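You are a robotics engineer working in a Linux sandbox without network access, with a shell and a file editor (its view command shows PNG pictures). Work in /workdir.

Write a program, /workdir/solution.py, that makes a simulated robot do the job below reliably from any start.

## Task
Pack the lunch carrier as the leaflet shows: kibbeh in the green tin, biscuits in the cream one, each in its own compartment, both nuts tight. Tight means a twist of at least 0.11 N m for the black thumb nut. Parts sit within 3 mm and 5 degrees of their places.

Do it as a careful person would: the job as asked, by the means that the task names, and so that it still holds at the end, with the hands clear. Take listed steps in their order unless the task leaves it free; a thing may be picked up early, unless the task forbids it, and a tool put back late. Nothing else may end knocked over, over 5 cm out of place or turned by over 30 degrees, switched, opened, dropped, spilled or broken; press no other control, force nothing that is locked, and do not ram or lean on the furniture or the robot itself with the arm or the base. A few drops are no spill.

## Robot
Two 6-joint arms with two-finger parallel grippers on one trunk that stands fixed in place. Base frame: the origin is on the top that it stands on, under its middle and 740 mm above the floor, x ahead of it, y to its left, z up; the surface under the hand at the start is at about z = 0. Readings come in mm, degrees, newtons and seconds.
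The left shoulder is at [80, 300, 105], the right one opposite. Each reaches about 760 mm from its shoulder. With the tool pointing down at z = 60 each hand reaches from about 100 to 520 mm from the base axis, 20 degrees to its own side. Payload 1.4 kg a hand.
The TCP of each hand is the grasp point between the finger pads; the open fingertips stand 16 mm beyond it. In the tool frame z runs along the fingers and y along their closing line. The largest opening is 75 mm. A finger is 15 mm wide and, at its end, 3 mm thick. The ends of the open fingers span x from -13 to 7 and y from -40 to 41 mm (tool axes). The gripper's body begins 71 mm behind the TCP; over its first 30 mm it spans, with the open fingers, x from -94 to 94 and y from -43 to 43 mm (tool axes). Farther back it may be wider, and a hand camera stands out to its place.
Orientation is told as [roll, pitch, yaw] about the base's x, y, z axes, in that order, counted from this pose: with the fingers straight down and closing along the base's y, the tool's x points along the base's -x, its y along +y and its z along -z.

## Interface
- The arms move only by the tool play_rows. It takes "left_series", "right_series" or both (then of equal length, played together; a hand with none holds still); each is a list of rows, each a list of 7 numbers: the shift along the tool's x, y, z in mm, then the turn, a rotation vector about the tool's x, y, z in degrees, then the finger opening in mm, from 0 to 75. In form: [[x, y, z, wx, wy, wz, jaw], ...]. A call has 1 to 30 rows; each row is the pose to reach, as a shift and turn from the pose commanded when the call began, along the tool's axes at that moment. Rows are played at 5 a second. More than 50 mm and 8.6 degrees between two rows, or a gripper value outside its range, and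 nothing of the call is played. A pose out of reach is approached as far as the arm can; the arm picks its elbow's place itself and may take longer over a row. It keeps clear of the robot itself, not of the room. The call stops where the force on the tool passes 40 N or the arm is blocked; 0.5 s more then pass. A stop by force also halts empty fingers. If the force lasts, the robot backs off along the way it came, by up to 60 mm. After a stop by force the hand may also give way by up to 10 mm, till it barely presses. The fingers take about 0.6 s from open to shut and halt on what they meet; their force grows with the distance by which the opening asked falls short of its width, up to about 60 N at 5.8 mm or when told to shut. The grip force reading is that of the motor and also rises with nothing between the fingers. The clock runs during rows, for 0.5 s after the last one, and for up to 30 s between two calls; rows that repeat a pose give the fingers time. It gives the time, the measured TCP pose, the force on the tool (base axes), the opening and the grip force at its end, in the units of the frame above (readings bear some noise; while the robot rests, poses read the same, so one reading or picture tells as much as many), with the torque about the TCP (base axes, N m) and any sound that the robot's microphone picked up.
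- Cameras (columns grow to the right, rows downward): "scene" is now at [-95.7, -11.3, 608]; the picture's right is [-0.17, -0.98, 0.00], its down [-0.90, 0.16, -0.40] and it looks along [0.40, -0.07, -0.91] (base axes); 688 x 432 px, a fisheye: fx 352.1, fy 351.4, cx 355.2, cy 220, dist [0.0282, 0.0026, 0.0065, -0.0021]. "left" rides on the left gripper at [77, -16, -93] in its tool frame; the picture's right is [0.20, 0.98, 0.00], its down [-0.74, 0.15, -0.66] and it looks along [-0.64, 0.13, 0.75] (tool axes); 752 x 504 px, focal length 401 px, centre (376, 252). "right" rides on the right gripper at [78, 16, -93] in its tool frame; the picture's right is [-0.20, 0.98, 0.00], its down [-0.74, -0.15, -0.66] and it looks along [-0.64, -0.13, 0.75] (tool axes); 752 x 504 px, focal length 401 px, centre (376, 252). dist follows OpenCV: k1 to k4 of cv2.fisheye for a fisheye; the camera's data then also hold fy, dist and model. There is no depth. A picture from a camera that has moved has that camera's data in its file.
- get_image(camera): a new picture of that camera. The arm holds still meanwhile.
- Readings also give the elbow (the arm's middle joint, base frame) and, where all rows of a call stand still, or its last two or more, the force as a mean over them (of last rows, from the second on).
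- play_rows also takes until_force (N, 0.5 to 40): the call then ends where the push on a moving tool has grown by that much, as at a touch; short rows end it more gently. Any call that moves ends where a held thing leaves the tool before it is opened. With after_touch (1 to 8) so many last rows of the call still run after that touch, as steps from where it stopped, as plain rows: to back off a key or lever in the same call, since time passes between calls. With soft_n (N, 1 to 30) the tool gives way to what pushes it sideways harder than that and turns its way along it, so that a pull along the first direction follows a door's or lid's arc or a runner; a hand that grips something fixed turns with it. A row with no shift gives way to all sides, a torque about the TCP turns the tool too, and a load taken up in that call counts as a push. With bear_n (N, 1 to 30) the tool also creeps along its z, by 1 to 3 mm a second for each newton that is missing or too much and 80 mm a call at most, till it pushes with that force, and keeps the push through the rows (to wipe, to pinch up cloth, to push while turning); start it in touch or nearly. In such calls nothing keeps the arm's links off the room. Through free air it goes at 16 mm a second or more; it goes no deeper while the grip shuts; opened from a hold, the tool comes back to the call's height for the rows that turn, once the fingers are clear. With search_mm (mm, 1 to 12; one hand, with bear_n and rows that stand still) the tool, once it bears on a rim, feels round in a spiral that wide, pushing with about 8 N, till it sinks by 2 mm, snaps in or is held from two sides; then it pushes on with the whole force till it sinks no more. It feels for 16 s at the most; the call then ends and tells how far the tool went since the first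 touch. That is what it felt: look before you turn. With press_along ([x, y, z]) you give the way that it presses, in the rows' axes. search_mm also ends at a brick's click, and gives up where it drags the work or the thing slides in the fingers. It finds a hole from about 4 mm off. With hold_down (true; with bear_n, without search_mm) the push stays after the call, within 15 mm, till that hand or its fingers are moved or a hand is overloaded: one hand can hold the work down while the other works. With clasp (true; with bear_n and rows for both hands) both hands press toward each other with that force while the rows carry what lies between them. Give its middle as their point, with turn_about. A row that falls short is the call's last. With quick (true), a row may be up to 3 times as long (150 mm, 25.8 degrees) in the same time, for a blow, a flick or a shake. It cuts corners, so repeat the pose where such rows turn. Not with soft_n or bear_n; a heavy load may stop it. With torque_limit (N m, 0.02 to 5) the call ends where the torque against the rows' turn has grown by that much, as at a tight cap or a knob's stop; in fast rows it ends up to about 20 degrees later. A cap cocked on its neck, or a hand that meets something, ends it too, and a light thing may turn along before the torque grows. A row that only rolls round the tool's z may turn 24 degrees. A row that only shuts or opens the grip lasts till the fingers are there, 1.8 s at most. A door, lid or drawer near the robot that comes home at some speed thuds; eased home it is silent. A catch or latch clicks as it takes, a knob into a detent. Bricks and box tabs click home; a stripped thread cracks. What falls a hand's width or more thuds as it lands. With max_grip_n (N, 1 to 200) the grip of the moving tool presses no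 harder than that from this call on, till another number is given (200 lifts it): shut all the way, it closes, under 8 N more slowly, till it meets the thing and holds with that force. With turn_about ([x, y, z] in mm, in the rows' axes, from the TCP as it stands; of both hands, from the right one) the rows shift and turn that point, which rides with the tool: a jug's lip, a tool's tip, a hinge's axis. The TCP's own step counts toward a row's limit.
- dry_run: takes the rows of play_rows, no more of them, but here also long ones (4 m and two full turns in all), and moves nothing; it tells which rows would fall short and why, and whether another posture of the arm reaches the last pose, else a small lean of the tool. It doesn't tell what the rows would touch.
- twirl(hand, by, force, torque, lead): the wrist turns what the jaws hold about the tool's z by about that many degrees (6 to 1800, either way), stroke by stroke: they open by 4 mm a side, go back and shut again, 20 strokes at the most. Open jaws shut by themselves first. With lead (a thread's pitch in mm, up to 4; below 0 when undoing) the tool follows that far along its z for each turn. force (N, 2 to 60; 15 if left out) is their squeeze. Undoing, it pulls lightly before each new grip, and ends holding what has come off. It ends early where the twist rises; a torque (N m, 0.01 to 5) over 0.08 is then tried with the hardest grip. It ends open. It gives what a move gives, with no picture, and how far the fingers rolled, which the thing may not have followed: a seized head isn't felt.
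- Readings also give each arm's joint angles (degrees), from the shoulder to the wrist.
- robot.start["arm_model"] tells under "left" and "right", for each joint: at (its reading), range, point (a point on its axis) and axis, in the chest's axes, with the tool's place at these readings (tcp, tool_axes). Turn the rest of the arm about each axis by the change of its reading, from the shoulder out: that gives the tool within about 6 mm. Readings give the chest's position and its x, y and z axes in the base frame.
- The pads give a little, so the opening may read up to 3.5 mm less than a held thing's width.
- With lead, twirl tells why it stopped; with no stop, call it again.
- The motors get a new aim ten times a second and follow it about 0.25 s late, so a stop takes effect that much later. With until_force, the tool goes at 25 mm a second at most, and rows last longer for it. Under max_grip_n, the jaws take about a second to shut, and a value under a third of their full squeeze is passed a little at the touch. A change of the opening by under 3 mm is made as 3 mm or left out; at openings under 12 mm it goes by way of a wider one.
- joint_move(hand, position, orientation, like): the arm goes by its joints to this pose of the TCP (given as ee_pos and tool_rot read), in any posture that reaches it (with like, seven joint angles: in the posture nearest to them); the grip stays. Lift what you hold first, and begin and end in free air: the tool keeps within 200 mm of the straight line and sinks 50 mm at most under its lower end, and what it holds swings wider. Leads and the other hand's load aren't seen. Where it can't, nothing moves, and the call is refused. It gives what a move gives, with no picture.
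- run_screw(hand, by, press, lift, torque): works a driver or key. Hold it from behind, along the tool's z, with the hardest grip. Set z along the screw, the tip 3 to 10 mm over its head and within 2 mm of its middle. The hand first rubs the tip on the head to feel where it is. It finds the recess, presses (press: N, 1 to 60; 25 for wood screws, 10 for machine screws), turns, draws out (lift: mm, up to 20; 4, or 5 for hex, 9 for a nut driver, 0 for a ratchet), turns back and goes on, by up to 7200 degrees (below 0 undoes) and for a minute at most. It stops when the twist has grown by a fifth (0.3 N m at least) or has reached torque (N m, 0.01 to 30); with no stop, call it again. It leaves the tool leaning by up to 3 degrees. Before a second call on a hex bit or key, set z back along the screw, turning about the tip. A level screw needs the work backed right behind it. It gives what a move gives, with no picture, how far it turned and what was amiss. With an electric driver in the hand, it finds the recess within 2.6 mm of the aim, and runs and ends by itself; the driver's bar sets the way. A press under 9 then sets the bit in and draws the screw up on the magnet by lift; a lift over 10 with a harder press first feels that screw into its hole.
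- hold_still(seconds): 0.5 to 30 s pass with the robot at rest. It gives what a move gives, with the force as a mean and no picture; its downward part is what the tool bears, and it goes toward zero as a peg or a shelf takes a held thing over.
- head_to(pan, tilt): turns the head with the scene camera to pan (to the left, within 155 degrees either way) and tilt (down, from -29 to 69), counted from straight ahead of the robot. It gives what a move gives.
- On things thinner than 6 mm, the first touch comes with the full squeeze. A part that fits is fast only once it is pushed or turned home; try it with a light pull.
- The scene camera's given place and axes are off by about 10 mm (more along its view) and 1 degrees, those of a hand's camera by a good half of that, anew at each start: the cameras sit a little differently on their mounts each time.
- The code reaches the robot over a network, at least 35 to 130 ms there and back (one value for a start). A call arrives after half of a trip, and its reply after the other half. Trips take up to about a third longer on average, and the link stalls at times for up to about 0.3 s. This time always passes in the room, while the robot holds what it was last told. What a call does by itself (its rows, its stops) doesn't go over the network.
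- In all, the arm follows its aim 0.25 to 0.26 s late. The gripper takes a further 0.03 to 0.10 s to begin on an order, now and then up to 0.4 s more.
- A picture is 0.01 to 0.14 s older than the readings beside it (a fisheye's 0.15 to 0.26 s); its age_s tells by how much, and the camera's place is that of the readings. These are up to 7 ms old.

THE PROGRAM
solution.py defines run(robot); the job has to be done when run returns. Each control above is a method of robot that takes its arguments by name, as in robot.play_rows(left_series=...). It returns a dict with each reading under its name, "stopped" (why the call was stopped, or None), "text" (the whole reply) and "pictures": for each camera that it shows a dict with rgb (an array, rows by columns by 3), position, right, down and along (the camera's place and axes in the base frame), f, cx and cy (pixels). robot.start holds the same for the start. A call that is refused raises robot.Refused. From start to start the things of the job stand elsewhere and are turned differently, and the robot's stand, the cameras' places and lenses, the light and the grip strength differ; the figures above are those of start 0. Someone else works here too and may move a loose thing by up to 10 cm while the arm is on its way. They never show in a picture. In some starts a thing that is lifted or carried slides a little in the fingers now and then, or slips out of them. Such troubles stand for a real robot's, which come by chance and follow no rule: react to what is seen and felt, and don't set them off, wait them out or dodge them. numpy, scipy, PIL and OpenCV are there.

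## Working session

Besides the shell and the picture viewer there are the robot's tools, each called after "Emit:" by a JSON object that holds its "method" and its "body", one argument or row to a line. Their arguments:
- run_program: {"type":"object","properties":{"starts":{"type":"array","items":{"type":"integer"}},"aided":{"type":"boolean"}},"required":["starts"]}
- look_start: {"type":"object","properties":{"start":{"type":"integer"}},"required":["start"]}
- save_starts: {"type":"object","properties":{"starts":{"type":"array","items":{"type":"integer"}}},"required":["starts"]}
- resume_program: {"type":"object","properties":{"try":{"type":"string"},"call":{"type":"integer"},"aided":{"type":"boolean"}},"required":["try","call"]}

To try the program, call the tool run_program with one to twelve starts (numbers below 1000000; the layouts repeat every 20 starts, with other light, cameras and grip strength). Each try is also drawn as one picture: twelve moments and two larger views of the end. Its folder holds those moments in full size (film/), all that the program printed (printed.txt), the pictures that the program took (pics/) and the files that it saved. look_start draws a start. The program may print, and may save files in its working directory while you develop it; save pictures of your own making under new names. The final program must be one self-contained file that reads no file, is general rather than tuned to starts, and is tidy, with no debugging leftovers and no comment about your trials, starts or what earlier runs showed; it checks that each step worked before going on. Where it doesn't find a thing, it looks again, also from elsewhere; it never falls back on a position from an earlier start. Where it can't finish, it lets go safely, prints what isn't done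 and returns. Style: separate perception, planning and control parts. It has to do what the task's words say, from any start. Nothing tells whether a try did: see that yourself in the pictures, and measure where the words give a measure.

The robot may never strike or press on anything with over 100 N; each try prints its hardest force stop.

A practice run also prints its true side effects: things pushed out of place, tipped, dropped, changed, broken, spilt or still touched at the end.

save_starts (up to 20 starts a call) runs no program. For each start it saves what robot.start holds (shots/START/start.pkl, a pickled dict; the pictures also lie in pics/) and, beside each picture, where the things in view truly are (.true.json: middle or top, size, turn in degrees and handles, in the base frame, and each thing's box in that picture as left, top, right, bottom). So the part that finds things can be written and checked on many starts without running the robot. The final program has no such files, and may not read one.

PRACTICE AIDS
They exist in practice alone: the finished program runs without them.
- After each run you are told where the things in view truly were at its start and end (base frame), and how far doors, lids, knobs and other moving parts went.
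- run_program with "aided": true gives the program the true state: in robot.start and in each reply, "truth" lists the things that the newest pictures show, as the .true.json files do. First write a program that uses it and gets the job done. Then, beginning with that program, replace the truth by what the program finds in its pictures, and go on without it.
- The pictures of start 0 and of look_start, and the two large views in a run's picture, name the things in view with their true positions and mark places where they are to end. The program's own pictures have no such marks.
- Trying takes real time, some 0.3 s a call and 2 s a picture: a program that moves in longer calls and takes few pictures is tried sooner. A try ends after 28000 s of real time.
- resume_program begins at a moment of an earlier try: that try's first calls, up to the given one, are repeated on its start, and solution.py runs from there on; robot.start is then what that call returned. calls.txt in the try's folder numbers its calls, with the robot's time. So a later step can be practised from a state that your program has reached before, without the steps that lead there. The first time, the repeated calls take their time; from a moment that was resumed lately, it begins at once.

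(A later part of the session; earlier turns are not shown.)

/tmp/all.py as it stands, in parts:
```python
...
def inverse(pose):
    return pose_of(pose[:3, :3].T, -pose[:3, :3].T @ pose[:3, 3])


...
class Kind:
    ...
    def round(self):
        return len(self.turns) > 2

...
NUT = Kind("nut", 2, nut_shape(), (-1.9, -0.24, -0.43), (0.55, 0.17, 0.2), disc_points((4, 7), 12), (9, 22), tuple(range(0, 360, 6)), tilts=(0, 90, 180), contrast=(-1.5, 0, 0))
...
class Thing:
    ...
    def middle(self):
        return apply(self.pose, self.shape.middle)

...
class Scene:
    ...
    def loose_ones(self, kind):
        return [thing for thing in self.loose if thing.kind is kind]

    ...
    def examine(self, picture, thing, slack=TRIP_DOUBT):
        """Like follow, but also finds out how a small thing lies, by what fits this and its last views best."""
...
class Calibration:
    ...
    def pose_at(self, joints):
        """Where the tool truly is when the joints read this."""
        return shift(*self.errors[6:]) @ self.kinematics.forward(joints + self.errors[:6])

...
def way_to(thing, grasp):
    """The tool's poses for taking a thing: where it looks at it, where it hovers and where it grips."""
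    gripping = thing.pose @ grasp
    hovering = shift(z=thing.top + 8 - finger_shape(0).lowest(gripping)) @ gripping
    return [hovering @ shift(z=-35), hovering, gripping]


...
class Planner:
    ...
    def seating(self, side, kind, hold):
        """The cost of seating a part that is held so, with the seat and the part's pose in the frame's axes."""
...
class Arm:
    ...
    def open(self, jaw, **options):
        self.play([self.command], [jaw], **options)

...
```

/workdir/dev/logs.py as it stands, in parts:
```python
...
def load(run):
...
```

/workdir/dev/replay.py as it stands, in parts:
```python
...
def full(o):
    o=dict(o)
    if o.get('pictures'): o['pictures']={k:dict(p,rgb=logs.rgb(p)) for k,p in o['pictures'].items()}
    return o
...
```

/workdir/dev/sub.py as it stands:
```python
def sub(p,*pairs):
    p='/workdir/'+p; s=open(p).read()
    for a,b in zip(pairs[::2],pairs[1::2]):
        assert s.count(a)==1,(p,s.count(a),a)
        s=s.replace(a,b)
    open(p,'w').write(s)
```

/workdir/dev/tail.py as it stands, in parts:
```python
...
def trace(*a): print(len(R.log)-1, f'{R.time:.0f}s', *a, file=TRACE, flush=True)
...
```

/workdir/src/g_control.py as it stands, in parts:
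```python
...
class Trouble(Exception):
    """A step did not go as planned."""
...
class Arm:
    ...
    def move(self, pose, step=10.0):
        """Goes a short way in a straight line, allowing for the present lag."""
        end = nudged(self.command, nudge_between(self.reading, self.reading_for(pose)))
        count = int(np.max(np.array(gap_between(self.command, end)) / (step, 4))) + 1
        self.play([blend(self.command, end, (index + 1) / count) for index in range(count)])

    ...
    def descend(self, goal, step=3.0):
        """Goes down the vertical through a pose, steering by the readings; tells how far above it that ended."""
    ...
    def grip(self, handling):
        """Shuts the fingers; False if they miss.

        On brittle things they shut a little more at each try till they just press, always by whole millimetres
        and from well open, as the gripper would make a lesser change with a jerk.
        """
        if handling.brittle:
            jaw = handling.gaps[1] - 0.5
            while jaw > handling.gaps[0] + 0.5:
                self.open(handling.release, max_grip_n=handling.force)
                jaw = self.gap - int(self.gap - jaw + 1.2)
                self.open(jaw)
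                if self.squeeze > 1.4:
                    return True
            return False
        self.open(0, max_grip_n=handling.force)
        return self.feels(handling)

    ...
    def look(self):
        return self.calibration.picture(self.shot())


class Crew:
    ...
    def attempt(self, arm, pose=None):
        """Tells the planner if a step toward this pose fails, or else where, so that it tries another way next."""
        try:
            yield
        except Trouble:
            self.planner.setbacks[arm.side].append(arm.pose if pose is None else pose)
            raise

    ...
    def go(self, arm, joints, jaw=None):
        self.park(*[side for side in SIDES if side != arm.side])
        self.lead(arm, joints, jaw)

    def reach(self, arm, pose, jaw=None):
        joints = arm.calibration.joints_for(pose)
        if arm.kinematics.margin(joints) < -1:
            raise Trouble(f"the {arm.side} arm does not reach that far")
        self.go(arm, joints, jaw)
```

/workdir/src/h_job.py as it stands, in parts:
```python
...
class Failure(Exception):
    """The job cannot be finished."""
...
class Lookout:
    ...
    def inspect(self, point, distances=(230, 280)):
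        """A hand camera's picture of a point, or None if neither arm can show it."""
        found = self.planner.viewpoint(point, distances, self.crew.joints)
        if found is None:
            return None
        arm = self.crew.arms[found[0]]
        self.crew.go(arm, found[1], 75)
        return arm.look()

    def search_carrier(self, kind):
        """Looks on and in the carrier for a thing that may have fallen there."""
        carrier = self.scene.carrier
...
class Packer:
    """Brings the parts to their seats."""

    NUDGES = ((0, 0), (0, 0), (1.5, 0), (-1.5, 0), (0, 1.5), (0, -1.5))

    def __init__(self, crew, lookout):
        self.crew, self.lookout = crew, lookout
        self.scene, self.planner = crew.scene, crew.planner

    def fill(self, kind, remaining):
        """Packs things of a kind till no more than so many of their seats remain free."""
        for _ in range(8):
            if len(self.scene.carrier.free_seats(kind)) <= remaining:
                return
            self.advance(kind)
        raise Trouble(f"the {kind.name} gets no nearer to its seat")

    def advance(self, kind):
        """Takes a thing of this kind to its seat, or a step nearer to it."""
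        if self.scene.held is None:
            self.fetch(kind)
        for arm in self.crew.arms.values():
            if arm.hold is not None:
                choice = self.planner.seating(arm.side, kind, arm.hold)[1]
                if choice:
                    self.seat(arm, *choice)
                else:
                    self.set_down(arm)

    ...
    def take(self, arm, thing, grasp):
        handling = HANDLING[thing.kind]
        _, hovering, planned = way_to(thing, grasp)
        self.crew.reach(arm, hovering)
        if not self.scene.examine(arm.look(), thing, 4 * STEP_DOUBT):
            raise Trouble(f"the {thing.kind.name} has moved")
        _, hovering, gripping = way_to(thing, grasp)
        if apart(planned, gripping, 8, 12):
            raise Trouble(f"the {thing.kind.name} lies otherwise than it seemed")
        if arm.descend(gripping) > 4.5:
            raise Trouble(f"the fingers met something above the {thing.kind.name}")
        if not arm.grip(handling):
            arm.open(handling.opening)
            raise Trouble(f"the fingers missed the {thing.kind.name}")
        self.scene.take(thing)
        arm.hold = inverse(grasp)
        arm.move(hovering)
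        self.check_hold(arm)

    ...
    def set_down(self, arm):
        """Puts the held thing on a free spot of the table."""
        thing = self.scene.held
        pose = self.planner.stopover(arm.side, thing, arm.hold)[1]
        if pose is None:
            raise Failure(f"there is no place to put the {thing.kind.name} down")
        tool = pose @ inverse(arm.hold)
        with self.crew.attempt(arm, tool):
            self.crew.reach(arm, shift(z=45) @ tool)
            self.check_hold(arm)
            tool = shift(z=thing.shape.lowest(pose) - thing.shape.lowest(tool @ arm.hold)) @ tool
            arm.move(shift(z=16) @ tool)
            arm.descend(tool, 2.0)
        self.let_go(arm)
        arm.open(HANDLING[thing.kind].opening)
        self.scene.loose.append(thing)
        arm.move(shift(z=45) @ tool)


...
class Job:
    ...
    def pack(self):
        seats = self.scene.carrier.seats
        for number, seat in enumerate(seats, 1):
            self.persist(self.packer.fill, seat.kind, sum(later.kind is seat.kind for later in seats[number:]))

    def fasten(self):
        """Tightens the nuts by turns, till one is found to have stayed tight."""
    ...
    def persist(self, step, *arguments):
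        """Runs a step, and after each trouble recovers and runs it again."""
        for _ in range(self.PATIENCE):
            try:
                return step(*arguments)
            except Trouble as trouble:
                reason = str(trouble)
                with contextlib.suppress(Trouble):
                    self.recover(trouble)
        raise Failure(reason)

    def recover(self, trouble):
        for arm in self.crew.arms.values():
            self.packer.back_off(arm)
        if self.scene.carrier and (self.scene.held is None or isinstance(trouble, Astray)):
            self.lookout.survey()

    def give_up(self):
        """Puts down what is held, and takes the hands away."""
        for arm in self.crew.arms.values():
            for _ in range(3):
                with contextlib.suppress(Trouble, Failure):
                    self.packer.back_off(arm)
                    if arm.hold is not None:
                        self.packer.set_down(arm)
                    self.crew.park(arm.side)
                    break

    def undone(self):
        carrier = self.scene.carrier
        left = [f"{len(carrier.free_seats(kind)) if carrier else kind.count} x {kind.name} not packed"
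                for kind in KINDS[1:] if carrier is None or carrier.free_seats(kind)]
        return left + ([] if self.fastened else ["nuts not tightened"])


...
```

```bash
cd /workdir; cat > dev/grips3.py <<'EOF'
import pickle,glob,sys,collections,numpy as np
for d in sorted(sum([glob.glob(f'/workdir/runs/{r}*') for r in sys.argv[1:]],[])):
    L=pickle.load(open(d+'/log.pkl','rb')); prev=None; C=collections.defaultdict(list); full={}; last=None
    for i,l in enumerate(L):
        if l['call']!='play_rows' or 'out' not in l: prev=None; continue
        s='left' if 'left_series' in l['kw'] else 'right'; rows=l['kw'][s+'_series']; o=l['out']; j=rows[0][6]; g=o[s+'_finger_gap']; f=o[s+'_finger_force']
        still=len(rows)==1 and max(map(abs,rows[0][:6]))<1e-6
        if j==0 and g<5: full[s]=f
        if still and prev and 30.4<j<35.6:
            n=prev-j; aim=prev-round(n)
            if o.get('stopped') or f>7 or g<28: C[s].append(f'H({aim-last[0]:.1f} after {last[1]})' if last else 'H')
            elif f>.55: C[s].append(f'{g-j:.1f}/{f}')
            last=(aim,f)
        prev=g if still and 38<j<39.6 else None
    for s in C: print(d[-11:],s[0],full.get(s),' '.join(sorted(C[s])))
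EOF
python dev/grips3.py 036 | cut -c1-330; python dev/grips3.py 035 | cut -c1-230
```

```text
036_start21 r None 0.1/0.9 0.4/1.9 H(-0.9 after 0.9) H(-1.0 after 0.0) H(-1.0 after 0.0) H(-1.0 after 0.1)
036_start21 l 51.1 0.0/0.9 0.3/1.1 H(-0.7 after 1.1) H(-1.0 after 0.2)
036_start23 r 50.6 0.2/0.7 0.3/1.4 H(-0.7 after 1.4) H(-0.8 after 0.7) H(-1.0 after 0.1) H(-1.0 after 0.1) H(-1.0 after 0.2)
036_start24 l 50.6 0.2/0.7 0.2/0.8 0.2/0.9 0.2/1.3 0.3/2.4 0.3/2.4 0.5/1.7 0.5/3.2 0.8/3.2 H(-0.8 after 0.7) H(-0.8 after 0.9)
036_start24 r None 0.2/1.3 0.5/2.1 0.5/2.9 0.5/3.0
036_start26 l 51.4 0.2/0.7 0.2/1.3 0.2/1.3 0.2/1.3 0.2/1.4 0.2/1.6 0.2/2.3 0.4/0.7 0.4/2.2 0.4/2.8 0.4/3.0 0.6/3.1 0.6/3.1 0.6/3.2 0.6/3.3 0.6/3.4 0.8/3.6 0.8/3.9
036_start26 r None 0.2/1.3 0.2/2.0 0.4/2.7 0.6/3.2
036_start27 r 55.9 0.0/0.6 0.0/0.9 0.0/1.1 0.1/1.5 0.1/1.6 0.2/0.8 0.2/0.8 0.2/1.1 0.2/1.6 0.2/1.8 0.2/1.9 0.2/2.2 0.2/2.3 0.4/1.7 0.4/2.0 0.5/3.1 0.6/3.9 0.7/3.0 0.7/3.9 0.9/3.6 H(-1.0 after 0.3) H(-1.0 after 0.8)
036_start29 l 52.2 -0.1/0.9 0.2/0.7 0.2/1.2 0.3/1.5 0.3/2.4 0.5/3.8 0.5/4.1 0.6/2.5 H(-1.0 after 0.2) H(-1.1 after 0.9)
036_start30 l 59.1 0.1/1.2 0.1/1.5 0.3/1.1 0.3/1.8 0.3/2.1 0.4/3.1 0.6/3.9 H(-1.0 after 0.2) H(-1.0 after 1.2)
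036_start30 r None 0.3/1.4 0.3/2.5 0.3/2.7 0.6/3.9
036_start31 r None -0.1/0.9 -0.1/1.0 -0.1/1.8 0.0/1.4 0.2/1.9 0.3/0.7 0.3/1.8 0.3/1.9 0.5/3.1 0.5/3.4 0.5/3.6 0.5/3.8 0.6/2.2 0.6/3.0 H(-1.0 after 0.0) H(-1.0 after 0.0) H(-1.0 after 0.7)
036_start35 r None 0.0/1.6 0.4/0.9 0.4/3.0 0.7/3.5
036_start35 l 58.4 0.0/1.0 0.0/1.6 0.0/1.6 0.1/0.7 0.1/0.9 0.4/1.2 0.4/2.3 0.4/3.5 0.4/3.7 0.7/2.9 0.7/3.3 H(-1.0 after 0.1) H(-1.0 after 0.7)
036_start36 r None 0.1/0.7 0.4/3.0 0.4/6.4 0.5/1.2 0.5/1.4 H(-0.7 after 1.2) H(-1.0 after 0.0) H(-1.0 after 0.1) H(-1.0 after 0.1) H(-1.0 after 0.2)
036_start36 l 60.3 0.2/0.9 0.4/3.5 0.5/1.3 0.5/1.6 H(-0.7 after 1.3)
036_start37 r None 0.0/0.7 0.2/0.6 0.3/1.3 0.3/1.6 0.3/2.0 0.4/1.9 H(-0.7 after 1.3) H(-0.8 after 0.5) H(-0.8 after 0.6) H(-1.0 after 0.0) H(-1.0 after 0.2) H(-1.0 after 0.7)
036_start39 r None 0.1/1.4 0.3/1.2 0.3/1.2 0.3/1.5 0.3/1.8 0.3/2.6 0.4/1.7 0.4/2.6 0.4/2.8 0.4/5.1 0.6/3.4 0.7/3.6 0.7/3.7 H(-1.0 after 0.1)
/035_start1 r None -0.1/0.9 -0.1/1.2 0.1/2.8 0.4/2.2
/035_start1 l 50.9 0.0/2.1 0.1/1.0 0.3/3.2
035_start10 l 59.4 0.3/2.6 0.5/4.2
035_start10 r None -0.1/0.8 0.1/1.7 0.3/2.6
035_start11 r None -0.2/0.9 0.1/1.4 0.1/2.4 0.3/2.7 0.3/3.8 0.5/2.1
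035_start12 l 57.6 -0.1/2.2 -0.2/0.6 0.1/1.6 0.3/0.6 0.4/4.0
035_start12 r None -0.2/0.6 0.3/3.1
035_start16 r None -0.2/0.8 -0.2/0.9 0.1/1.9 0.1/2.1 0.3/0.6 0.4/2.2 0.4/3.7 H(0.2 after 0.8)
035_start16 l 60.1 -0.1/2.4
035_start18 l 52.0 -0.2/1.4 0.0/1.3 0.0/2.2 0.3/3.0 0.5/3.6
035_start18 r None -0.2/1.3 0.3/0.8 0.3/2.2
035_start19 r None 0.0/0.8 0.0/1.5 0.0/2.6 0.5/3.4
035_start19 l 50.1 0.0/0.6 H(0.0 after 0.6)
/035_start3 r None -0.4/1.2 0.1/1.8 0.1/2.5 0.3/1.0 0.4/2.8 0.4/3.1
/035_start3 l 50.7 0.1/2.1
/035_start4 l 50.4 -0.2/0.9 0.0/2.4 0.3/0.8 0.5/3.3
/035_start4 r None -0.2/1.4 0.3/1.9
/035_start9 l 52.0 0.0/1.4 0.0/3.2 0.1/1.8 0.1/2.2 0.1/2.6 0.3/2.1 0.4/3.1 H(0.1 after 1.4)
```

```bash
cd /workdir; grep -h END runs/036_*/trace.txt; cat dev/sub.py; python - <<'EOF'
exec(open('/workdir/dev/sub.py').read())
sub('src/g_control.py', '''        On brittle things they shut a little more at each try till they just press, always by whole millimetres
        and from well open, as the gripper would make a lesser change with a jerk.
        """
        if handling.brittle:
            jaw = handling.gaps[1] - 0.5
            while jaw > handling.gaps[0] + 0.5:
                self.open(handling.release, max_grip_n=handling.force)
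                jaw = self.gap - int(self.gap - jaw + 1.2)
                self.open(jaw)
''', '''        On brittle things they shut a little more at each try, from well open, till they just press. The gripper goes
        by whole millimetres, and makes up with a jerk for a shortfall, so the opening is asked a little wider than that.
        """
        if handling.brittle:
            jaw = handling.gaps[1] - 0.5
            while jaw > handling.gaps[0] + 0.5:
                self.open(handling.release, max_grip_n=handling.force)
                jaw = self.gap - int(self.gap - jaw + 1.2)
                self.open(jaw + 0.3)
''')
sub('src/h_job.py', '''    NUDGES = ((0, 0), (0, 0), (1.5, 0), (-1.5, 0), (0, 1.5), (0, -1.5))

    def __init__(self, crew, lookout):
        self.crew, self.lookout = crew, lookout
        self.scene, self.planner = crew.scene, crew.planner
''', '''    NUDGES = ((0, 0), (0, 0), (1.5, 0), (-1.5, 0), (0, 1.5), (0, -1.5), (2, 2), (-2, -2), (2, -2), (-2, 2))

    def __init__(self, crew, lookout):
        self.crew, self.lookout = crew, lookout
        self.scene, self.planner = crew.scene, crew.planner
        self.tries = 0
''', '''        """Takes a thing of this kind to its seat, or a step nearer to it."""
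''', '''        """Takes a thing of this kind to its seat, or a step nearer to it; after two failures it is gripped anew."""
''', '''                choice = self.planner.seating(arm.side, kind, arm.hold)[1]
                if choice:
''', '''                self.tries += 1
                choice = self.planner.seating(arm.side, kind, arm.hold)[1]
                if choice and self.tries % 3:
''', '''        arm.hold = inverse(grasp)
        arm.move(hovering)
''', '''        arm.hold, self.tries = inverse(grasp), 0
        arm.move(hovering)
''', '''            raise Failure(f"there is no place to put the {thing.kind.name} down")
''', '''            raise Trouble(f"there is no place to put the {thing.kind.name} down")
''', '''        arm = self.crew.arms[found[0]]
        self.crew.go(arm, found[1], 75)
        return arm.look()
''', '''        arm = self.crew.arms[found[0]]
        with contextlib.suppress(Trouble), self.crew.attempt(arm, arm.calibration.pose_at(found[1])):
            self.crew.go(arm, found[1], 75)
            return arm.look()
        return None
''', '''                with contextlib.suppress(Trouble, Failure):
''', '''                with contextlib.suppress(Trouble):
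''')
EOF
cat > exp/h2.py <<'EOF'
def experiment(R):
    job = Job(R); job.persist(job.lookout.begin); crew, scene, packer = job.crew, job.scene, job.packer
    rng = np.random.default_rng(int(time.time()) % 9973)
    try:
        nuts = [t for t in scene.loose_ones(NUT) if t.middle[0] > 100]
        picks = [p for t in nuts for p in crew.planner.picks(t).values()]
        pick = min(picks, key=lambda p: p.cost); arm, thing = crew.arms[pick.side], pick.thing
        crew.reach(arm, way_to(thing, pick.grasp)[0], 42); ok = scene.examine(arm.look(), thing)
        crew.reach(arm, way_to(thing, pick.grasp)[1]); ok = ok and scene.examine(arm.look(), thing) and thing.standing
        if ok:
            _, hov, grip = way_to(thing, pick.grasp); arm.descend(grip)
            w = 29.0; out = []
            for k in range(150):
                try:
                    arm.open(w + 6); g0 = arm.gap; aim = g0 - round(g0 - (w - 1.0)); off = rng.choice([0.1, 0.2, 0.3, 0.38])
                    arm.open(aim + off); f = arm.squeeze; out.append((g0, aim, off, arm.gap, f))
                    w = aim + 0.2 if f < .5 else (0.7 * w + 0.3 * (aim + f / 2.6) if f < 5 else w)
                except Halt as h: trace('halt', h)
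            pickle.dump(out, open('trial.pkl', 'wb')); arm.open(42); arm.move(hov)
    except Exception as e:
        trace('trial failed', repr(e))
        with contextlib.suppress(Trouble): job.recover(e)
    try:
        job.pack(); job.fasten(); job.persist(crew.park); print('done')
    except Failure as failure:
        job.give_up(); print('Stopped', failure, job.undone())
EOF
./mk.sh exp/h2.py; python dev/replay.py 036_start26 3 2>&1 | tail -3
```

```text
822 1297s END real 2907s cpu 345s
663 1184s END real 3564s cpu 687s
1203 4118s END real 8536s cpu 2691s
1579 2368s END real 5563s cpu 558s
914 2051s END real 5056s cpu 1138s
937 1573s END real 3561s cpu 460s
870 1394s END real 3128s cpu 356s
771 1442s END real 4155s cpu 864s
875 1544s END real 3869s cpu 687s
837 1314s END real 3300s cpu 449s
948 2656s END real 6073s cpu 1595s
875 2070s END real 5341s cpu 1367s
def sub(p,*pairs):
    p='/workdir/'+p; s=open(p).read()
    for a,b in zip(pairs[::2],pairs[1::2]):
        assert s.count(a)==1,(p,s.count(a),a)
        s=s.replace(a,b)
    open(p,'w').write(s)
diverged at 14
```

Emit:
{"method": "run_program", "body": {
  "starts": [50,51,56,43,47,59,41,44,52,57,45,58],
  "aided": true
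}}

```text
start 50: the program ran to its end; ended at 2030 s after 1530 calls; force stops 0; side effects: none; picture: runs/037_start50/film.png
truly, at the start (base frame, mm): lunch carrier frame middle [365.0, 104.0, 56.0], turned -15.0 degrees; enamel tin middle [274.0, 350.0, 28.0], turned -90.0 degrees; enamel tin middle [426.0, 350.0, 28.0], turned -90.0 degrees; kibbeh ball middle [151.0, -13.0, 13.0], turned -92.0 degrees; maamoul biscuit middle [205.0, -143.0, 21.0], turned -55.0 degrees; kibbeh ball middle [307.0, -58.0, 21.0], turned -90.0 degrees; maamoul biscuit middle [307.0, -123.0, 21.0], turned -90.0 degrees; kibbeh ball middle [390.0, -39.0, 21.0], turned -36.0 degrees; maamoul biscuit middle [377.0, -123.0, 21.0], turned -90.0 degrees; kibbeh ball middle [447.0, -58.0, 21.0], turned -90.0 degrees; maamoul biscuit middle [437.0, -122.0, 21.0], turned 0.0 degrees; carrier lid middle [440.0, -226.0, 22.0], turned 1.0 degrees; carrying handle middle [315.0, -233.0, 35.0], turned -90.0 degrees; black thumb nut middle [211.0, -216.0, 18.0], turned -50.0 degrees; black thumb nut middle [153.0, -268.0, 10.0], turned 37.0 degrees; tin board middle [350.0, 350.0, 4.0], turned -90.0 degrees
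truly, at the end (base frame, mm): lunch carrier frame middle [365.0, 98.0, 56.0], turned -22.0 degrees; enamel tin middle [364.0, 97.0, 28.0], turned 158.0 degrees; enamel tin middle [364.0, 97.0, 68.0], turned 159.0 degrees; carrier lid middle [366.0, 97.0, 96.0], turned -5.0 degrees; carrying handle middle [365.0, 97.0, 119.0], turned -22.0 degrees; black thumb nut middle [292.0, 126.0, 107.0], turned -20.0 degrees; black thumb nut middle [437.0, 69.0, 107.0], turned 116.0 degrees; napkin middle [335.0, -438.0, 17.0], its own corners [[328.0, -406.0, 1.0], [415.0, -434.0, 1.0], [340.0, -363.0, 27.0], [216.0, -385.0, 2.0]], 25% lying open; tin board middle [350.0, 350.0, 4.0], turned -90.0 degrees; yellow t-shirt middle [310.0, 617.0, 36.0], its own corners (two of the hem, then the upper outer ends) [[241.0, 623.0, 1.0], [304.0, 612.0, 1.0], [367.0, 556.0, 12.0], [251.0, 673.0, 4.0]], the middle of its top edge [396.0, 614.0, 2.0], 17% lying open
done

start 51: the program ran to its end; ended at 1759 s after 807 calls; force stops 0; side effects: maamoul broken; picture: runs/037_start51/film.png
truly, at the start (base frame, mm): lunch carrier frame middle [252.0, -91.0, 56.0], turned -93.0 degrees; enamel tin middle [224.0, 150.0, 28.0], turned -90.0 degrees; enamel tin middle [376.0, 150.0, 28.0], turned -90.0 degrees; kibbeh ball middle [110.0, -11.0, 13.0], turned 115.0 degrees; maamoul biscuit middle [169.0, -283.0, 21.0], turned 174.0 degrees; kibbeh ball middle [257.0, -258.0, 21.0], turned -90.0 degrees; maamoul biscuit middle [257.0, -323.0, 21.0], turned -90.0 degrees; kibbeh ball middle [327.0, -245.0, 21.0], turned -21.0 degrees; maamoul biscuit middle [327.0, -323.0, 21.0], turned -90.0 degrees; kibbeh ball middle [412.0, -80.0, 13.0], turned -161.0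 degrees; maamoul biscuit middle [401.0, -159.0, 13.0], turned 46.0 degrees; carrier lid middle [434.0, -479.0, 22.0], turned -179.0 degrees; carrying handle middle [265.0, -433.0, 35.0], turned -90.0 degrees; black thumb nut middle [-22.0, -430.0, 10.0], turned -96.0 degrees; pastry board middle [295.0, -378.0, 4.0], turned -90.0 degrees; yellow t-shirt middle [260.0, 417.0, 36.0], its own corners (two of the hem, then the upper outer ends) [[191.0, 423.0, 1.0], [254.0, 412.0, 1.0], [317.0, 356.0, 12.0], [201.0, 473.0, 4.0]], the middle of its top edge [346.0, 414.0, 2.0], 17% lying open
truly, at the end (base frame, mm): lunch carrier frame middle [252.0, -91.0, 56.0], turned -93.0 degrees; enamel tin middle [252.0, -92.0, 28.0], turned -93.0 degrees; enamel tin middle [252.0, -92.0, 68.0], turned -93.0 degrees; maamoul biscuit middle [7550.0, -5900.0, -60727.0], turned 175.0 degrees; maamoul biscuit middle [231.0, -67.0, 65.0], turned 131.0 degrees; maamoul biscuit middle [228.0, -113.0, 65.0], turned -48.0 degrees; maamoul biscuit middle [275.0, -118.0, 65.0], turned 133.0 degrees; carrier lid middle [434.0, -479.0, 22.0], turned -179.0 degrees; carrying handle middle [265.0, -433.0, 35.0], turned -90.0 degrees; black thumb nut middle [178.0, -366.0, 18.0], turned -66.0 degrees; black thumb nut middle [-22.0, -430.0, 10.0], turned -96.0 degrees; yellow t-shirt middle [260.0, 417.0, 36.0], its own corners (two of the hem, then the upper outer ends) [[191.0, 423.0, 1.0], [254.0, 412.0, 1.0], [317.0, 356.0, 12.0], [201.0, 473.0, 4.0]], the middle of its top edge [346.0, 414.0, 2.0], 17% lying open; pastry board middle [295.0, -378.0, 4.0], turned -90.0 degrees; napkin middle [285.0, -638.0, 17.0], its own corners [[278.0, -606.0, 1.0], [365.0, -634.0, 1.0], [290.0, -563.0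, 27.0], [166.0, -585.0, 2.0]], 25% lying open
Stopped neither arm can get hold of the biscuit ['1 x lid not packed', '1 x handle not packed', '1 x biscuit not packed', '2 x nut not packed', 'nuts not tightened']

start 56: the program ran to its end; ended at 2333 s after 1371 calls; force stops 0; side effects: none; picture: runs/037_start56/film.png
truly, at the start (base frame, mm): lunch carrier frame middle [211.0, -46.0, 56.0], turned 101.0 degrees; enamel tin middle [224.0, 200.0, 28.0], turned -90.0 degrees; enamel tin middle [375.0, 184.0, 28.0], turned -95.0 degrees; kibbeh ball middle [187.0, -208.0, 21.0], turned -90.0 degrees; maamoul biscuit middle [187.0, -273.0, 21.0], turned -90.0 degrees; kibbeh ball middle [257.0, -208.0, 21.0], turned -90.0 degrees; maamoul biscuit middle [257.0, -273.0, 21.0], turned -90.0 degrees; kibbeh ball middle [360.0, -216.0, 21.0], turned 58.0 degrees; maamoul biscuit middle [327.0, -273.0, 21.0], turned -90.0 degrees; kibbeh ball middle [398.0, -68.0, 13.0], turned -86.0 degrees; maamoul biscuit middle [397.0, -273.0, 21.0], turned -90.0 degrees; carrier lid middle [365.0, -425.0, 22.0], turned 6.0 degrees; carrying handle middle [265.0, -383.0, 35.0], turned -90.0 degrees; black thumb nut middle [199.0, -319.0, 18.0], turned -2.0 degrees; black thumb nut middle [114.0, -230.0, 10.0], turned -96.0 degrees; pastry board middle [295.0, -328.0, 4.0], turned -90.0 degrees
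truly, at the end (base frame, mm): lunch carrier frame middle [211.0, -46.0, 56.0], turned 102.0 degrees; enamel tin middle [211.0, -46.0, 28.0], turned 102.0 degrees; enamel tin middle [212.0, -45.0, 68.0], turned -78.0 degrees; carrier lid middle [211.0, -45.0, 96.0], turned 65.0 degrees; carrying handle middle [279.0, 31.0, 12.0], turned 97.0 degrees; black thumb nut middle [200.0, -319.0, 18.0], turned -3.0 degrees; black thumb nut middle [114.0, -230.0, 10.0], turned -96.0 degrees; yellow t-shirt middle [261.0, 467.0, 35.0], its own corners (two of the hem, then the upper outer ends) [[191.0, 473.0, 1.0], [254.0, 462.0, 1.0], [317.0, 406.0, 12.0], [201.0, 523.0, 4.0]], the middle of its top edge [346.0, 464.0, 2.0], 17% lying open; pastry board middle [295.0, -328.0, 4.0], turned -90.0 degrees; napkin middle [285.0, -588.0, 17.0], its own corners [[278.0, -556.0, 1.0], [365.0, -584.0, 1.0], [290.0, -513.0, 27.0], [166.0, -535.0, 2.0]], 25% lying open; tin board middle [300.0, 200.0, 4.0], turned -90.0 degrees
Stopped a handle is nowhere to be seen ['1 x handle not packed', '2 x nut not packed', 'nuts not tightened']

start 43: the program ran to its end; ended at 2466 s after 1659 calls; force stops 0; side effects: none; picture: runs/037_start43/film.png
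truly, at the start (base frame, mm): lunch carrier frame middle [189.0, 31.0, 56.0], turned 179.0 degrees; enamel tin middle [211.0, 254.0, 28.0], turned -92.0 degrees; enamel tin middle [369.0, 163.0, 28.0], turned -89.0 degrees; kibbeh ball middle [159.0, -144.0, 21.0], turned -30.0 degrees; maamoul biscuit middle [170.0, -232.0, 21.0], turned -62.0 degrees; kibbeh ball middle [257.0, -158.0, 21.0], turned -90.0 degrees; maamoul biscuit middle [257.0, -223.0, 21.0], turned -90.0 degrees; kibbeh ball middle [341.0, -30.0, 13.0], turned 21.0 degrees; maamoul biscuit middle [359.0, -165.0, 21.0], turned 69.0 degrees; kibbeh ball middle [427.0, -117.0, 17.0], turned -48.0 degrees; maamoul biscuit middle [397.0, -223.0, 21.0], turned -90.0 degrees; carrier lid middle [454.0, -380.0, 21.0], turned 81.0 degrees; carrying handle middle [265.0, -333.0, 35.0], turned -90.0 degrees; black thumb nut middle [190.0, -293.0, 18.0], turned -90.0 degrees; pastry board middle [295.0, -278.0, 4.0], turned -90.0 degrees; tin board middle [287.0, 252.0, 4.0], turned -92.0 degrees
truly, at the end (base frame, mm): lunch carrier frame middle [194.0, 33.0, 56.0], turned 166.0 degrees; enamel tin middle [194.0, 33.0, 28.0], turned 166.0 degrees; enamel tin middle [194.0, 32.0, 68.0], turned 166.0 degrees; carrier lid middle [195.0, 32.0, 96.0], turned 155.0 degrees; carrying handle middle [194.0, 31.0, 119.0], turned -14.0 degrees; black thumb nut middle [119.0, 51.0, 107.0], turned -29.0 degrees; black thumb nut middle [270.0, 14.0, 107.0], turned -59.0 degrees; yellow t-shirt middle [260.0, 517.0, 36.0], its own corners (two of the hem, then the upper outer ends) [[191.0, 523.0, 1.0], [254.0, 512.0, 1.0], [317.0, 456.0, 12.0], [201.0, 573.0, 4.0]], the middle of its top edge [346.0, 514.0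, 2.0], 17% lying open; napkin middle [285.0, -538.0, 17.0], its own corners [[278.0, -506.0, 1.0], [365.0, -534.0, 1.0], [290.0, -463.0, 27.0], [166.0, -485.0, 2.0]], 25% lying open; pastry board middle [295.0, -278.0, 4.0], turned -90.0 degrees; tin board middle [287.0, 252.0, 4.0], turned -92.0 degrees
done

start 47: the program ran to its end; ended at 1550 s after 1178 calls; force stops 0; side effects: none; picture: runs/037_start47/film.png
truly, at the start (base frame, mm): lunch carrier frame middle [251.0, -147.0, 56.0], turned -89.0 degrees; enamel tin middle [245.0, 150.0, 28.0], turned 161.0 degrees; enamel tin middle [426.0, 100.0, 28.0], turned -90.0 degrees; kibbeh ball middle [214.0, -300.0, 21.0], turned -106.0 degrees; maamoul biscuit middle [237.0, -373.0, 21.0], turned -90.0 degrees; kibbeh ball middle [391.0, -405.0, 21.0], turned 71.0 degrees; maamoul biscuit middle [357.0, -485.0, 21.0], turned -90.0 degrees; kibbeh ball middle [408.0, -140.0, 13.0], turned 74.0 degrees; maamoul biscuit middle [369.0, -284.0, 21.0], turned -18.0 degrees; kibbeh ball middle [427.0, -224.0, 13.0], turned -95.0 degrees; maamoul biscuit middle [480.0, -354.0, 21.0], turned -162.0 degrees; carrier lid middle [461.0, -507.0, 22.0], turned 82.0 degrees; carrying handle middle [315.0, -483.0, 35.0], turned -90.0 degrees; black thumb nut middle [227.0, -439.0, 18.0], turned -74.0 degrees; black thumb nut middle [156.0, -355.0, 10.0], turned 174.0 degrees; yellow t-shirt middle [310.0, 367.0, 36.0], its own corners (two of the hem, then the upper outer ends) [[241.0, 373.0, 1.0], [304.0, 362.0, 1.0], [367.0, 306.0, 12.0], [251.0, 423.0, 4.0]], the middle of its top edge [396.0, 364.0, 2.0], 17% lying open
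truly, at the end (base frame, mm): lunch carrier frame middle [252.0, -147.0, 56.0], turned -89.0 degrees; enamel tin middle [252.0, -148.0, 28.0], turned 91.0 degrees; enamel tin middle [253.0, -147.0, 68.0], turned -89.0 degrees; kibbeh ball middle [275.0, -169.0, 25.0], turned -33.0 degrees; maamoul biscuit middle [276.0, -170.0, 65.0], turned 43.0 degrees; kibbeh ball middle [229.0, -124.0, 25.0], turned -1.0 degrees; maamoul biscuit middle [231.0, -170.0, 65.0], turned 12.0 degrees; kibbeh ball middle [228.0, -171.0, 25.0], turned -64.0 degrees; maamoul biscuit middle [274.0, -123.0, 65.0], turned -133.0 degrees; carrier lid middle [252.0, -147.0, 96.0], turned 126.0 degrees; carrying handle middle [252.0, -146.0, 119.0], turned 91.0 degrees; black thumb nut middle [251.0, -69.0, 113.0], turned 3.0 degrees; black thumb nut middle [156.0, -355.0, 10.0], turned 174.0 degrees; yellow t-shirt middle [310.0, 367.0, 36.0], its own corners (two of the hem, then the upper outer ends) [[241.0, 373.0, 1.0], [304.0, 362.0, 1.0], [367.0, 306.0, 12.0], [251.0, 423.0, 4.0]], the middle of its top edge [396.0, 364.0, 2.0], 17% lying open; pastry board middle [345.0, -428.0, 4.0], turned -90.0 degrees
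Stopped neither arm can get hold of the nut ['1 x nut not packed', 'nuts not tightened']

start 59: the program ran to its end; ended at 2526 s after 1754 calls; force stops 0; side effects: none; picture: runs/037_start59/film.png
truly, at the start (base frame, mm): lunch carrier frame middle [291.0, 12.0, 56.0], turned -90.0 degrees; enamel tin middle [244.0, 311.0, 28.0], turned 135.0 degrees; enamel tin middle [479.0, 302.0, 28.0], turned 164.0 degrees; kibbeh ball middle [202.0, -100.0, 16.0], turned 1.0 degrees; maamoul biscuit middle [237.0, -223.0, 21.0], turned -90.0 degrees; kibbeh ball middle [308.0, -134.0, 21.0], turned 41.0 degrees; maamoul biscuit middle [307.0, -223.0, 21.0], turned -90.0 degrees; kibbeh ball middle [377.0, -158.0, 21.0], turned -90.0 degrees; maamoul biscuit middle [377.0, -223.0, 21.0], turned -90.0 degrees; kibbeh ball middle [455.0, -10.0, 13.0], turned -155.0 degrees; maamoul biscuit middle [455.0, -69.0, 13.0], turned -71.0 degrees; carrier lid middle [431.0, -371.0, 22.0], turned 173.0 degrees; carrying handle middle [315.0, -333.0, 35.0], turned -90.0 degrees; black thumb nut middle [209.0, -285.0, 18.0], turned -145.0 degrees; pastry board middle [345.0, -278.0, 4.0], turned -90.0 degrees; tin board middle [343.0, 252.0, 4.0], turned -92.0 degrees
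truly, at the end (base frame, mm): lunch carrier frame middle [293.0, 4.0, 56.0], turned -103.0 degrees; enamel tin middle [293.0, 3.0, 28.0], turned 78.0 degrees; enamel tin middle [293.0, 3.0, 68.0], turned 77.0 degrees; carrier lid middle [293.0, 4.0, 96.0], turned -170.0 degrees; carrying handle middle [293.0, 4.0, 119.0], turned 77.0 degrees; black thumb nut middle [276.0, -72.0, 107.0], turned -95.0 degrees; black thumb nut middle [310.0, 80.0, 107.0], turned -176.0 degrees; yellow t-shirt middle [310.0, 517.0, 36.0], its own corners (two of the hem, then the upper outer ends) [[241.0, 523.0, 1.0], [304.0, 512.0, 1.0], [367.0, 456.0, 12.0], [251.0, 573.0, 4.0]], the middle of its top edge [396.0, 514.0, 2.0], 17% lying open; napkin middle [335.0, -538.0, 17.0], its own corners [[328.0, -506.0, 1.0], [415.0, -534.0, 1.0], [340.0, -463.0, 27.0], [216.0, -485.0, 2.0]], 25% lying open; pastry board middle [345.0, -278.0, 4.0], turned -90.0 degrees; tin board middle [343.0, 252.0, 4.0], turned -92.0 degrees
done

start 41: the program ran to its end; ended at 2275 s after 1627 calls; force stops 0; side effects: none; picture: runs/037_start41/film.png
truly, at the start (base frame, mm): lunch carrier frame middle [197.0, 63.0, 56.0], turned 176.0 degrees; enamel tin middle [193.0, 356.0, 28.0], turned -95.0 degrees; enamel tin middle [357.0, 362.0, 28.0], turned -92.0 degrees; kibbeh ball middle [129.0, -98.0, 16.0], turned 155.0 degrees; maamoul biscuit middle [172.0, -164.0, 21.0], turned 148.0 degrees; kibbeh ball middle [257.0, -108.0, 21.0], turned -90.0 degrees; maamoul biscuit middle [257.0, -173.0, 21.0], turned -90.0 degrees; kibbeh ball middle [356.0, -85.0, 21.0], turned -123.0 degrees; maamoul biscuit middle [327.0, -173.0, 21.0], turned -90.0 degrees; kibbeh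 ball middle [411.0, 122.0, 13.0], turned 36.0 degrees; maamoul biscuit middle [402.0, -159.0, 21.0], turned 28.0 degrees; carrier lid middle [425.0, -303.0, 22.0], turned 122.0 degrees; carrying handle middle [265.0, -283.0, 35.0], turned -90.0 degrees; black thumb nut middle [225.0, -272.0, 18.0], turned 173.0 degrees; black thumb nut middle [19.0, -119.0, 10.0], turned -69.0 degrees; tin board middle [293.0, 309.0, 4.0], turned -90.0 degrees
truly, at the end (base frame, mm): lunch carrier frame middle [206.0, 63.0, 56.0], turned 164.0 degrees; enamel tin middle [207.0, 63.0, 28.0], turned 163.0 degrees; enamel tin middle [207.0, 62.0, 68.0], turned 164.0 degrees; carrier lid middle [206.0, 61.0, 96.0], turned -163.0 degrees; carrying handle middle [206.0, 62.0, 119.0], turned -16.0 degrees; black thumb nut middle [281.0, 41.0, 107.0], turned 168.0 degrees; black thumb nut middle [131.0, 85.0, 107.0], turned -88.0 degrees; yellow t-shirt middle [260.0, 567.0, 36.0], its own corners (two of the hem, then the upper outer ends) [[191.0, 573.0, 1.0], [254.0, 562.0, 1.0], [317.0, 506.0, 12.0], [201.0, 623.0, 4.0]], the middle of its top edge [346.0, 564.0, 2.0], 17% lying open; napkin middle [285.0, -488.0, 17.0], its own corners [[278.0, -456.0, 1.0], [365.0, -484.0, 1.0], [290.0, -413.0, 27.0], [166.0, -435.0, 2.0]], 25% lying open; tin board middle [293.0, 309.0, 4.0], turned -90.0 degrees; pastry board middle [295.0, -228.0, 4.0], turned -90.0 degrees
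done

start 44: the program ran to its end; ended at 2659 s after 1887 calls; force stops 0; side effects: none; picture: runs/037_start44/film.png
truly, at the start (base frame, mm): lunch carrier frame middle [287.0, 153.0, 56.0], turned 116.0 degrees; enamel tin middle [224.0, 400.0, 28.0], turned -90.0 degrees; enamel tin middle [401.0, 459.0, 28.0], turned -180.0 degrees; kibbeh ball middle [152.0, 34.0, 17.0], turned -6.0 degrees; maamoul biscuit middle [154.0, -167.0, 21.0], turned 27.0 degrees; kibbeh ball middle [257.0, -8.0, 21.0], turned -90.0 degrees; maamoul biscuit middle [257.0, -73.0, 21.0], turned -90.0 degrees; kibbeh ball middle [327.0, -8.0, 21.0], turned -90.0 degrees; maamoul biscuit middle [348.0, -82.0, 21.0], turned 103.0 degrees; kibbeh ball middle [426.0, 87.0, 13.0], turned -80.0 degrees; maamoul biscuit middle [424.0, -76.0, 21.0], turned 123.0 degrees; carrier lid middle [457.0, -218.0, 21.0], turned 157.0 degrees; carrying handle middle [265.0, -183.0, 35.0], turned -90.0 degrees; black thumb nut middle [216.0, -168.0, 18.0], turned 94.0 degrees; black thumb nut middle [29.0, -90.0, 10.0], turned 35.0 degrees; napkin middle [285.0, -388.0, 17.0], its own corners [[278.0, -356.0, 1.0], [365.0, -384.0, 1.0], [290.0, -313.0, 27.0], [166.0, -335.0, 2.0]], 25% lying open
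truly, at the end (base frame, mm): lunch carrier frame middle [282.0, 160.0, 56.0], turned 118.0 degrees; enamel tin middle [281.0, 160.0, 28.0], turned -62.0 degrees; enamel tin middle [281.0, 159.0, 68.0], turned 118.0 degrees; carrier lid middle [280.0, 158.0, 96.0], turned -128.0 degrees; carrying handle middle [281.0, 159.0, 119.0], turned -62.0 degrees; black thumb nut middle [245.0, 229.0, 107.0], turned 77.0 degrees; black thumb nut middle [318.0, 91.0, 107.0], turned 163.0 degrees; napkin middle [285.0, -388.0, 17.0], its own corners [[278.0, -356.0, 1.0], [365.0, -384.0, 1.0], [290.0, -313.0, 27.0], [166.0, -335.0, 2.0]], 25% lying open; tin board middle [300.0, 400.0, 4.0], turned -90.0 degrees; yellow t-shirt middle [260.0, 667.0, 36.0], its own corners (two of the hem, then the upper outer ends) [[191.0, 673.0, 1.0], [254.0, 662.0, 1.0], [317.0, 606.0, 12.0], [201.0, 723.0, 4.0]], the middle of its top edge [346.0, 664.0, 2.0], 17% lying open
done

start 52: the program ran to its end; ended at 2433 s after 1621 calls; force stops 0; side effects: none; picture: runs/037_start52/film.png
truly, at the start (base frame, mm): lunch carrier frame middle [307.0, 101.0, 56.0], turned -40.0 degrees; enamel tin middle [274.0, 350.0, 28.0], turned -90.0 degrees; enamel tin middle [434.0, 309.0, 28.0], turned -91.0 degrees; kibbeh ball middle [103.0, -13.0, 13.0], turned -60.0 degrees; maamoul biscuit middle [208.0, -117.0, 21.0], turned 164.0 degrees; kibbeh ball middle [307.0, -58.0, 21.0], turned -90.0 degrees; maamoul biscuit middle [307.0, -123.0, 21.0], turned -90.0 degrees; kibbeh ball middle [377.0, -58.0, 21.0], turned -90.0 degrees; maamoul biscuit middle [377.0, -123.0, 21.0], turned -90.0 degrees; kibbeh ball middle [480.0, -14.0, 16.0], turned -150.0 degrees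; maamoul biscuit middle [457.0, -127.0, 21.0], turned -180.0 degrees; carrier lid middle [425.0, -243.0, 22.0], turned -90.0 degrees; carrying handle middle [315.0, -233.0, 35.0], turned -90.0 degrees; black thumb nut middle [228.0, -221.0, 18.0], turned 128.0 degrees; black thumb nut middle [55.0, -100.0, 10.0], turned -15.0 degrees; tin board middle [350.0, 350.0, 4.0], turned -90.0 degrees
truly, at the end (base frame, mm): lunch carrier frame middle [311.0, 101.0, 56.0], turned -51.0 degrees; enamel tin middle [311.0, 102.0, 28.0], turned 128.0 degrees; enamel tin middle [311.0, 101.0, 68.0], turned -51.0 degrees; carrier lid middle [311.0, 101.0, 96.0], turned -111.0 degrees; carrying handle middle [311.0, 101.0, 119.0], turned -51.0 degrees; black thumb nut middle [360.0, 40.0, 107.0], turned -175.0 degrees; black thumb nut middle [262.0, 162.0, 107.0], turned 49.0 degrees; napkin middle [335.0, -438.0, 17.0], its own corners [[328.0, -406.0, 1.0], [415.0, -434.0, 1.0], [340.0, -363.0, 27.0], [216.0, -385.0, 2.0]], 25% lying open; tin board middle [350.0, 350.0, 4.0], turned -90.0 degrees; yellow t-shirt middle [310.0, 617.0, 36.0], its own corners (two of the hem, then the upper outer ends) [[241.0, 623.0, 1.0], [304.0, 612.0, 1.0], [367.0, 556.0, 12.0], [251.0, 673.0, 4.0]], the middle of its top edge [396.0, 614.0, 2.0], 17% lying open
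done

start 57: the program ran to its end; ended at 2406 s after 1763 calls; force stops 0; side effects: none; picture: runs/037_start57/film.png
truly, at the start (base frame, mm): lunch carrier frame middle [178.0, 157.0, 56.0], turned 88.0 degrees; enamel tin middle [218.0, 402.0, 28.0], turned -88.0 degrees; enamel tin middle [377.0, 345.0, 28.0], turned -97.0 degrees; kibbeh ball middle [119.0, 5.0, 16.0], turned -90.0 degrees; maamoul biscuit middle [170.0, -53.0, 21.0], turned -170.0 degrees; kibbeh ball middle [257.0, -8.0, 21.0], turned -90.0 degrees; maamoul biscuit middle [257.0, -73.0, 21.0], turned -90.0 degrees; kibbeh ball middle [338.0, 174.0, 13.0], turned -128.0 degrees; maamoul biscuit middle [329.0, 9.0, 21.0], turned -145.0 degrees; kibbeh ball middle [432.0, 91.0, 13.0], turned 180.0 degrees; maamoul biscuit middle [397.0, -73.0, 21.0], turned -90.0 degrees; carrier lid middle [397.0, -186.0, 22.0], turned 35.0 degrees; carrying handle middle [265.0, -183.0, 35.0], turned -90.0 degrees; black thumb nut middle [154.0, -123.0, 18.0], turned 146.0 degrees; black thumb nut middle [42.0, -75.0, 10.0], turned -118.0 degrees; napkin middle [285.0, -388.0, 17.0], its own corners [[278.0, -356.0, 1.0], [365.0, -384.0, 1.0], [290.0, -313.0, 27.0], [166.0, -335.0, 2.0]], 25% lying open
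truly, at the end (base frame, mm): lunch carrier frame middle [178.0, 156.0, 56.0], turned 88.0 degrees; enamel tin middle [178.0, 157.0, 28.0], turned -92.0 degrees; enamel tin middle [177.0, 157.0, 68.0], turned -93.0 degrees; carrier lid middle [178.0, 157.0, 96.0], turned 52.0 degrees; carrying handle middle [178.0, 157.0, 119.0], turned -92.0 degrees; black thumb nut middle [174.0, 79.0, 113.0], turned 121.0 degrees; black thumb nut middle [42.0, -75.0, 10.0], turned -118.0 degrees; napkin middle [285.0, -388.0, 17.0], its own corners [[278.0, -356.0, 1.0], [365.0, -384.0, 1.0], [290.0, -313.0, 27.0], [166.0, -335.0, 2.0]], 25% lying open; tin board middle [294.0, 405.0, 4.0], turned -88.0 degrees; yellow t-shirt middle [260.0, 667.0, 36.0], its own corners (two of the hem, then the upper outer ends) [[191.0, 673.0, 1.0], [254.0, 662.0, 1.0], [317.0, 606.0, 12.0], [201.0, 723.0, 4.0]], the middle of its top edge [346.0, 664.0, 2.0], 17% lying open
Stopped the fingers met something above the nut ['1 x nut not packed', 'nuts not tightened']

start 45: the program ran to its end; ended at 2240 s after 1600 calls; force stops 0; side effects: none; picture: runs/037_start45/film.png
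truly, at the start (base frame, mm): lunch carrier frame middle [294.0, 97.0, 56.0], turned -101.0 degrees; enamel tin middle [267.0, 412.0, 28.0], turned -75.0 degrees; enamel tin middle [510.0, 401.0, 28.0], turned 14.0 degrees; kibbeh ball middle [160.0, -45.0, 13.0], turned -146.0 degrees; maamoul biscuit middle [237.0, -123.0, 21.0], turned -90.0 degrees; kibbeh ball middle [307.0, -58.0, 21.0], turned -90.0 degrees; maamoul biscuit middle [307.0, -123.0, 21.0], turned -90.0 degrees; kibbeh ball middle [365.0, -73.0, 21.0], turned -37.0 degrees; maamoul biscuit middle [411.0, 62.0, 13.0], turned 160.0 degrees; kibbeh ball middle [467.0, 143.0, 13.0], turned -38.0 degrees; maamoul biscuit middle [473.0, 73.0, 13.0], turned 113.0 degrees; carrier lid middle [483.0, -242.0, 22.0], turned -9.0 degrees; carrying handle middle [315.0, -233.0, 35.0], turned -90.0 degrees; black thumb nut middle [212.0, -177.0, 18.0], turned -42.0 degrees; black thumb nut middle [198.0, -252.0, 18.0], turned 129.0 degrees; tin board middle [350.0, 350.0, 4.0], turned -90.0 degrees
truly, at the end (base frame, mm): lunch carrier frame middle [297.0, 102.0, 56.0], turned -98.0 degrees; enamel tin middle [297.0, 102.0, 28.0], turned -97.0 degrees; enamel tin middle [296.0, 103.0, 68.0], turned -98.0 degrees; carrier lid middle [295.0, 103.0, 96.0], turned 13.0 degrees; carrying handle middle [297.0, 103.0, 119.0], turned -98.0 degrees; black thumb nut middle [286.0, 25.0, 107.0], turned -44.0 degrees; black thumb nut middle [307.0, 180.0, 107.0], turned 172.0 degrees; napkin middle [335.0, -438.0, 17.0], its own corners [[328.0, -406.0, 1.0], [415.0, -434.0, 1.0], [340.0, -363.0, 27.0], [216.0, -385.0, 2.0]], 25% lying open; tin board middle [350.0, 350.0, 4.0], turned -90.0 degrees; yellow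 t-shirt middle [310.0, 617.0, 36.0], its own corners (two of the hem, then the upper outer ends) [[241.0, 623.0, 1.0], [304.0, 612.0, 1.0], [367.0, 556.0, 12.0], [251.0, 673.0, 4.0]], the middle of its top edge [396.0, 614.0, 2.0], 17% lying open
done

start 58: the program ran to its end; ended at 2831 s after 1682 calls; force stops 0; side effects: none; picture: runs/037_start58/film.png
truly, at the start (base frame, mm): lunch carrier frame middle [347.0, 126.0, 56.0], turned 164.0 degrees; enamel tin middle [274.0, 350.0, 28.0], turned -90.0 degrees; enamel tin middle [513.0, 400.0, 27.0], turned 3.0 degrees; kibbeh ball middle [153.0, -33.0, 13.0], turned 145.0 degrees; maamoul biscuit middle [237.0, -123.0, 21.0], turned -90.0 degrees; kibbeh ball middle [307.0, -58.0, 21.0], turned -90.0 degrees; maamoul biscuit middle [307.0, -123.0, 21.0], turned -90.0 degrees; kibbeh ball middle [377.0, -58.0, 21.0], turned -90.0 degrees; maamoul biscuit middle [377.0, -123.0, 21.0], turned -90.0 degrees; kibbeh ball middle [443.0, -32.0, 21.0], turned 87.0 degrees; maamoul biscuit middle [465.0, -118.0, 21.0], turned 41.0 degrees; carrier lid middle [497.0, -251.0, 22.0], turned -77.0 degrees; carrying handle middle [315.0, -233.0, 35.0], turned -90.0 degrees; black thumb nut middle [264.0, -212.0, 18.0], turned 176.0 degrees; black thumb nut middle [197.0, -241.0, 18.0], turned 42.0 degrees; tin board middle [350.0, 350.0, 4.0], turned -90.0 degrees
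truly, at the end (base frame, mm): lunch carrier frame middle [347.0, 126.0, 56.0], turned 164.0 degrees; enamel tin middle [347.0, 127.0, 28.0], turned -16.0 degrees; enamel tin middle [347.0, 126.0, 68.0], turned -15.0 degrees; carrier lid middle [348.0, 126.0, 96.0], turned -4.0 degrees; carrying handle middle [347.0, 114.0, 101.0], turned -15.0 degrees; black thumb nut middle [268.0, -213.0, 18.0], turned 176.0 degrees; black thumb nut middle [193.0, -259.0, 10.0], turned 103.0 degrees; napkin middle [335.0, -438.0, 17.0], its own corners [[328.0, -406.0, 1.0], [415.0, -434.0, 1.0], [340.0, -363.0, 27.0], [216.0, -385.0, 2.0]], 25% lying open; tin board middle [350.0, 350.0, 4.0], turned -90.0 degrees; yellow t-shirt middle [310.0, 617.0, 36.0], its own corners (two of the hem, then the upper outer ends) [[241.0, 623.0, 1.0], [304.0, 612.0, 1.0], [367.0, 556.0, 12.0], [251.0, 673.0, 4.0]], the middle of its top edge [396.0, 614.0, 2.0], 17% lying open
Stopped a handle is nowhere to be seen ['1 x handle not packed', '2 x nut not packed', 'nuts not tightened']
```

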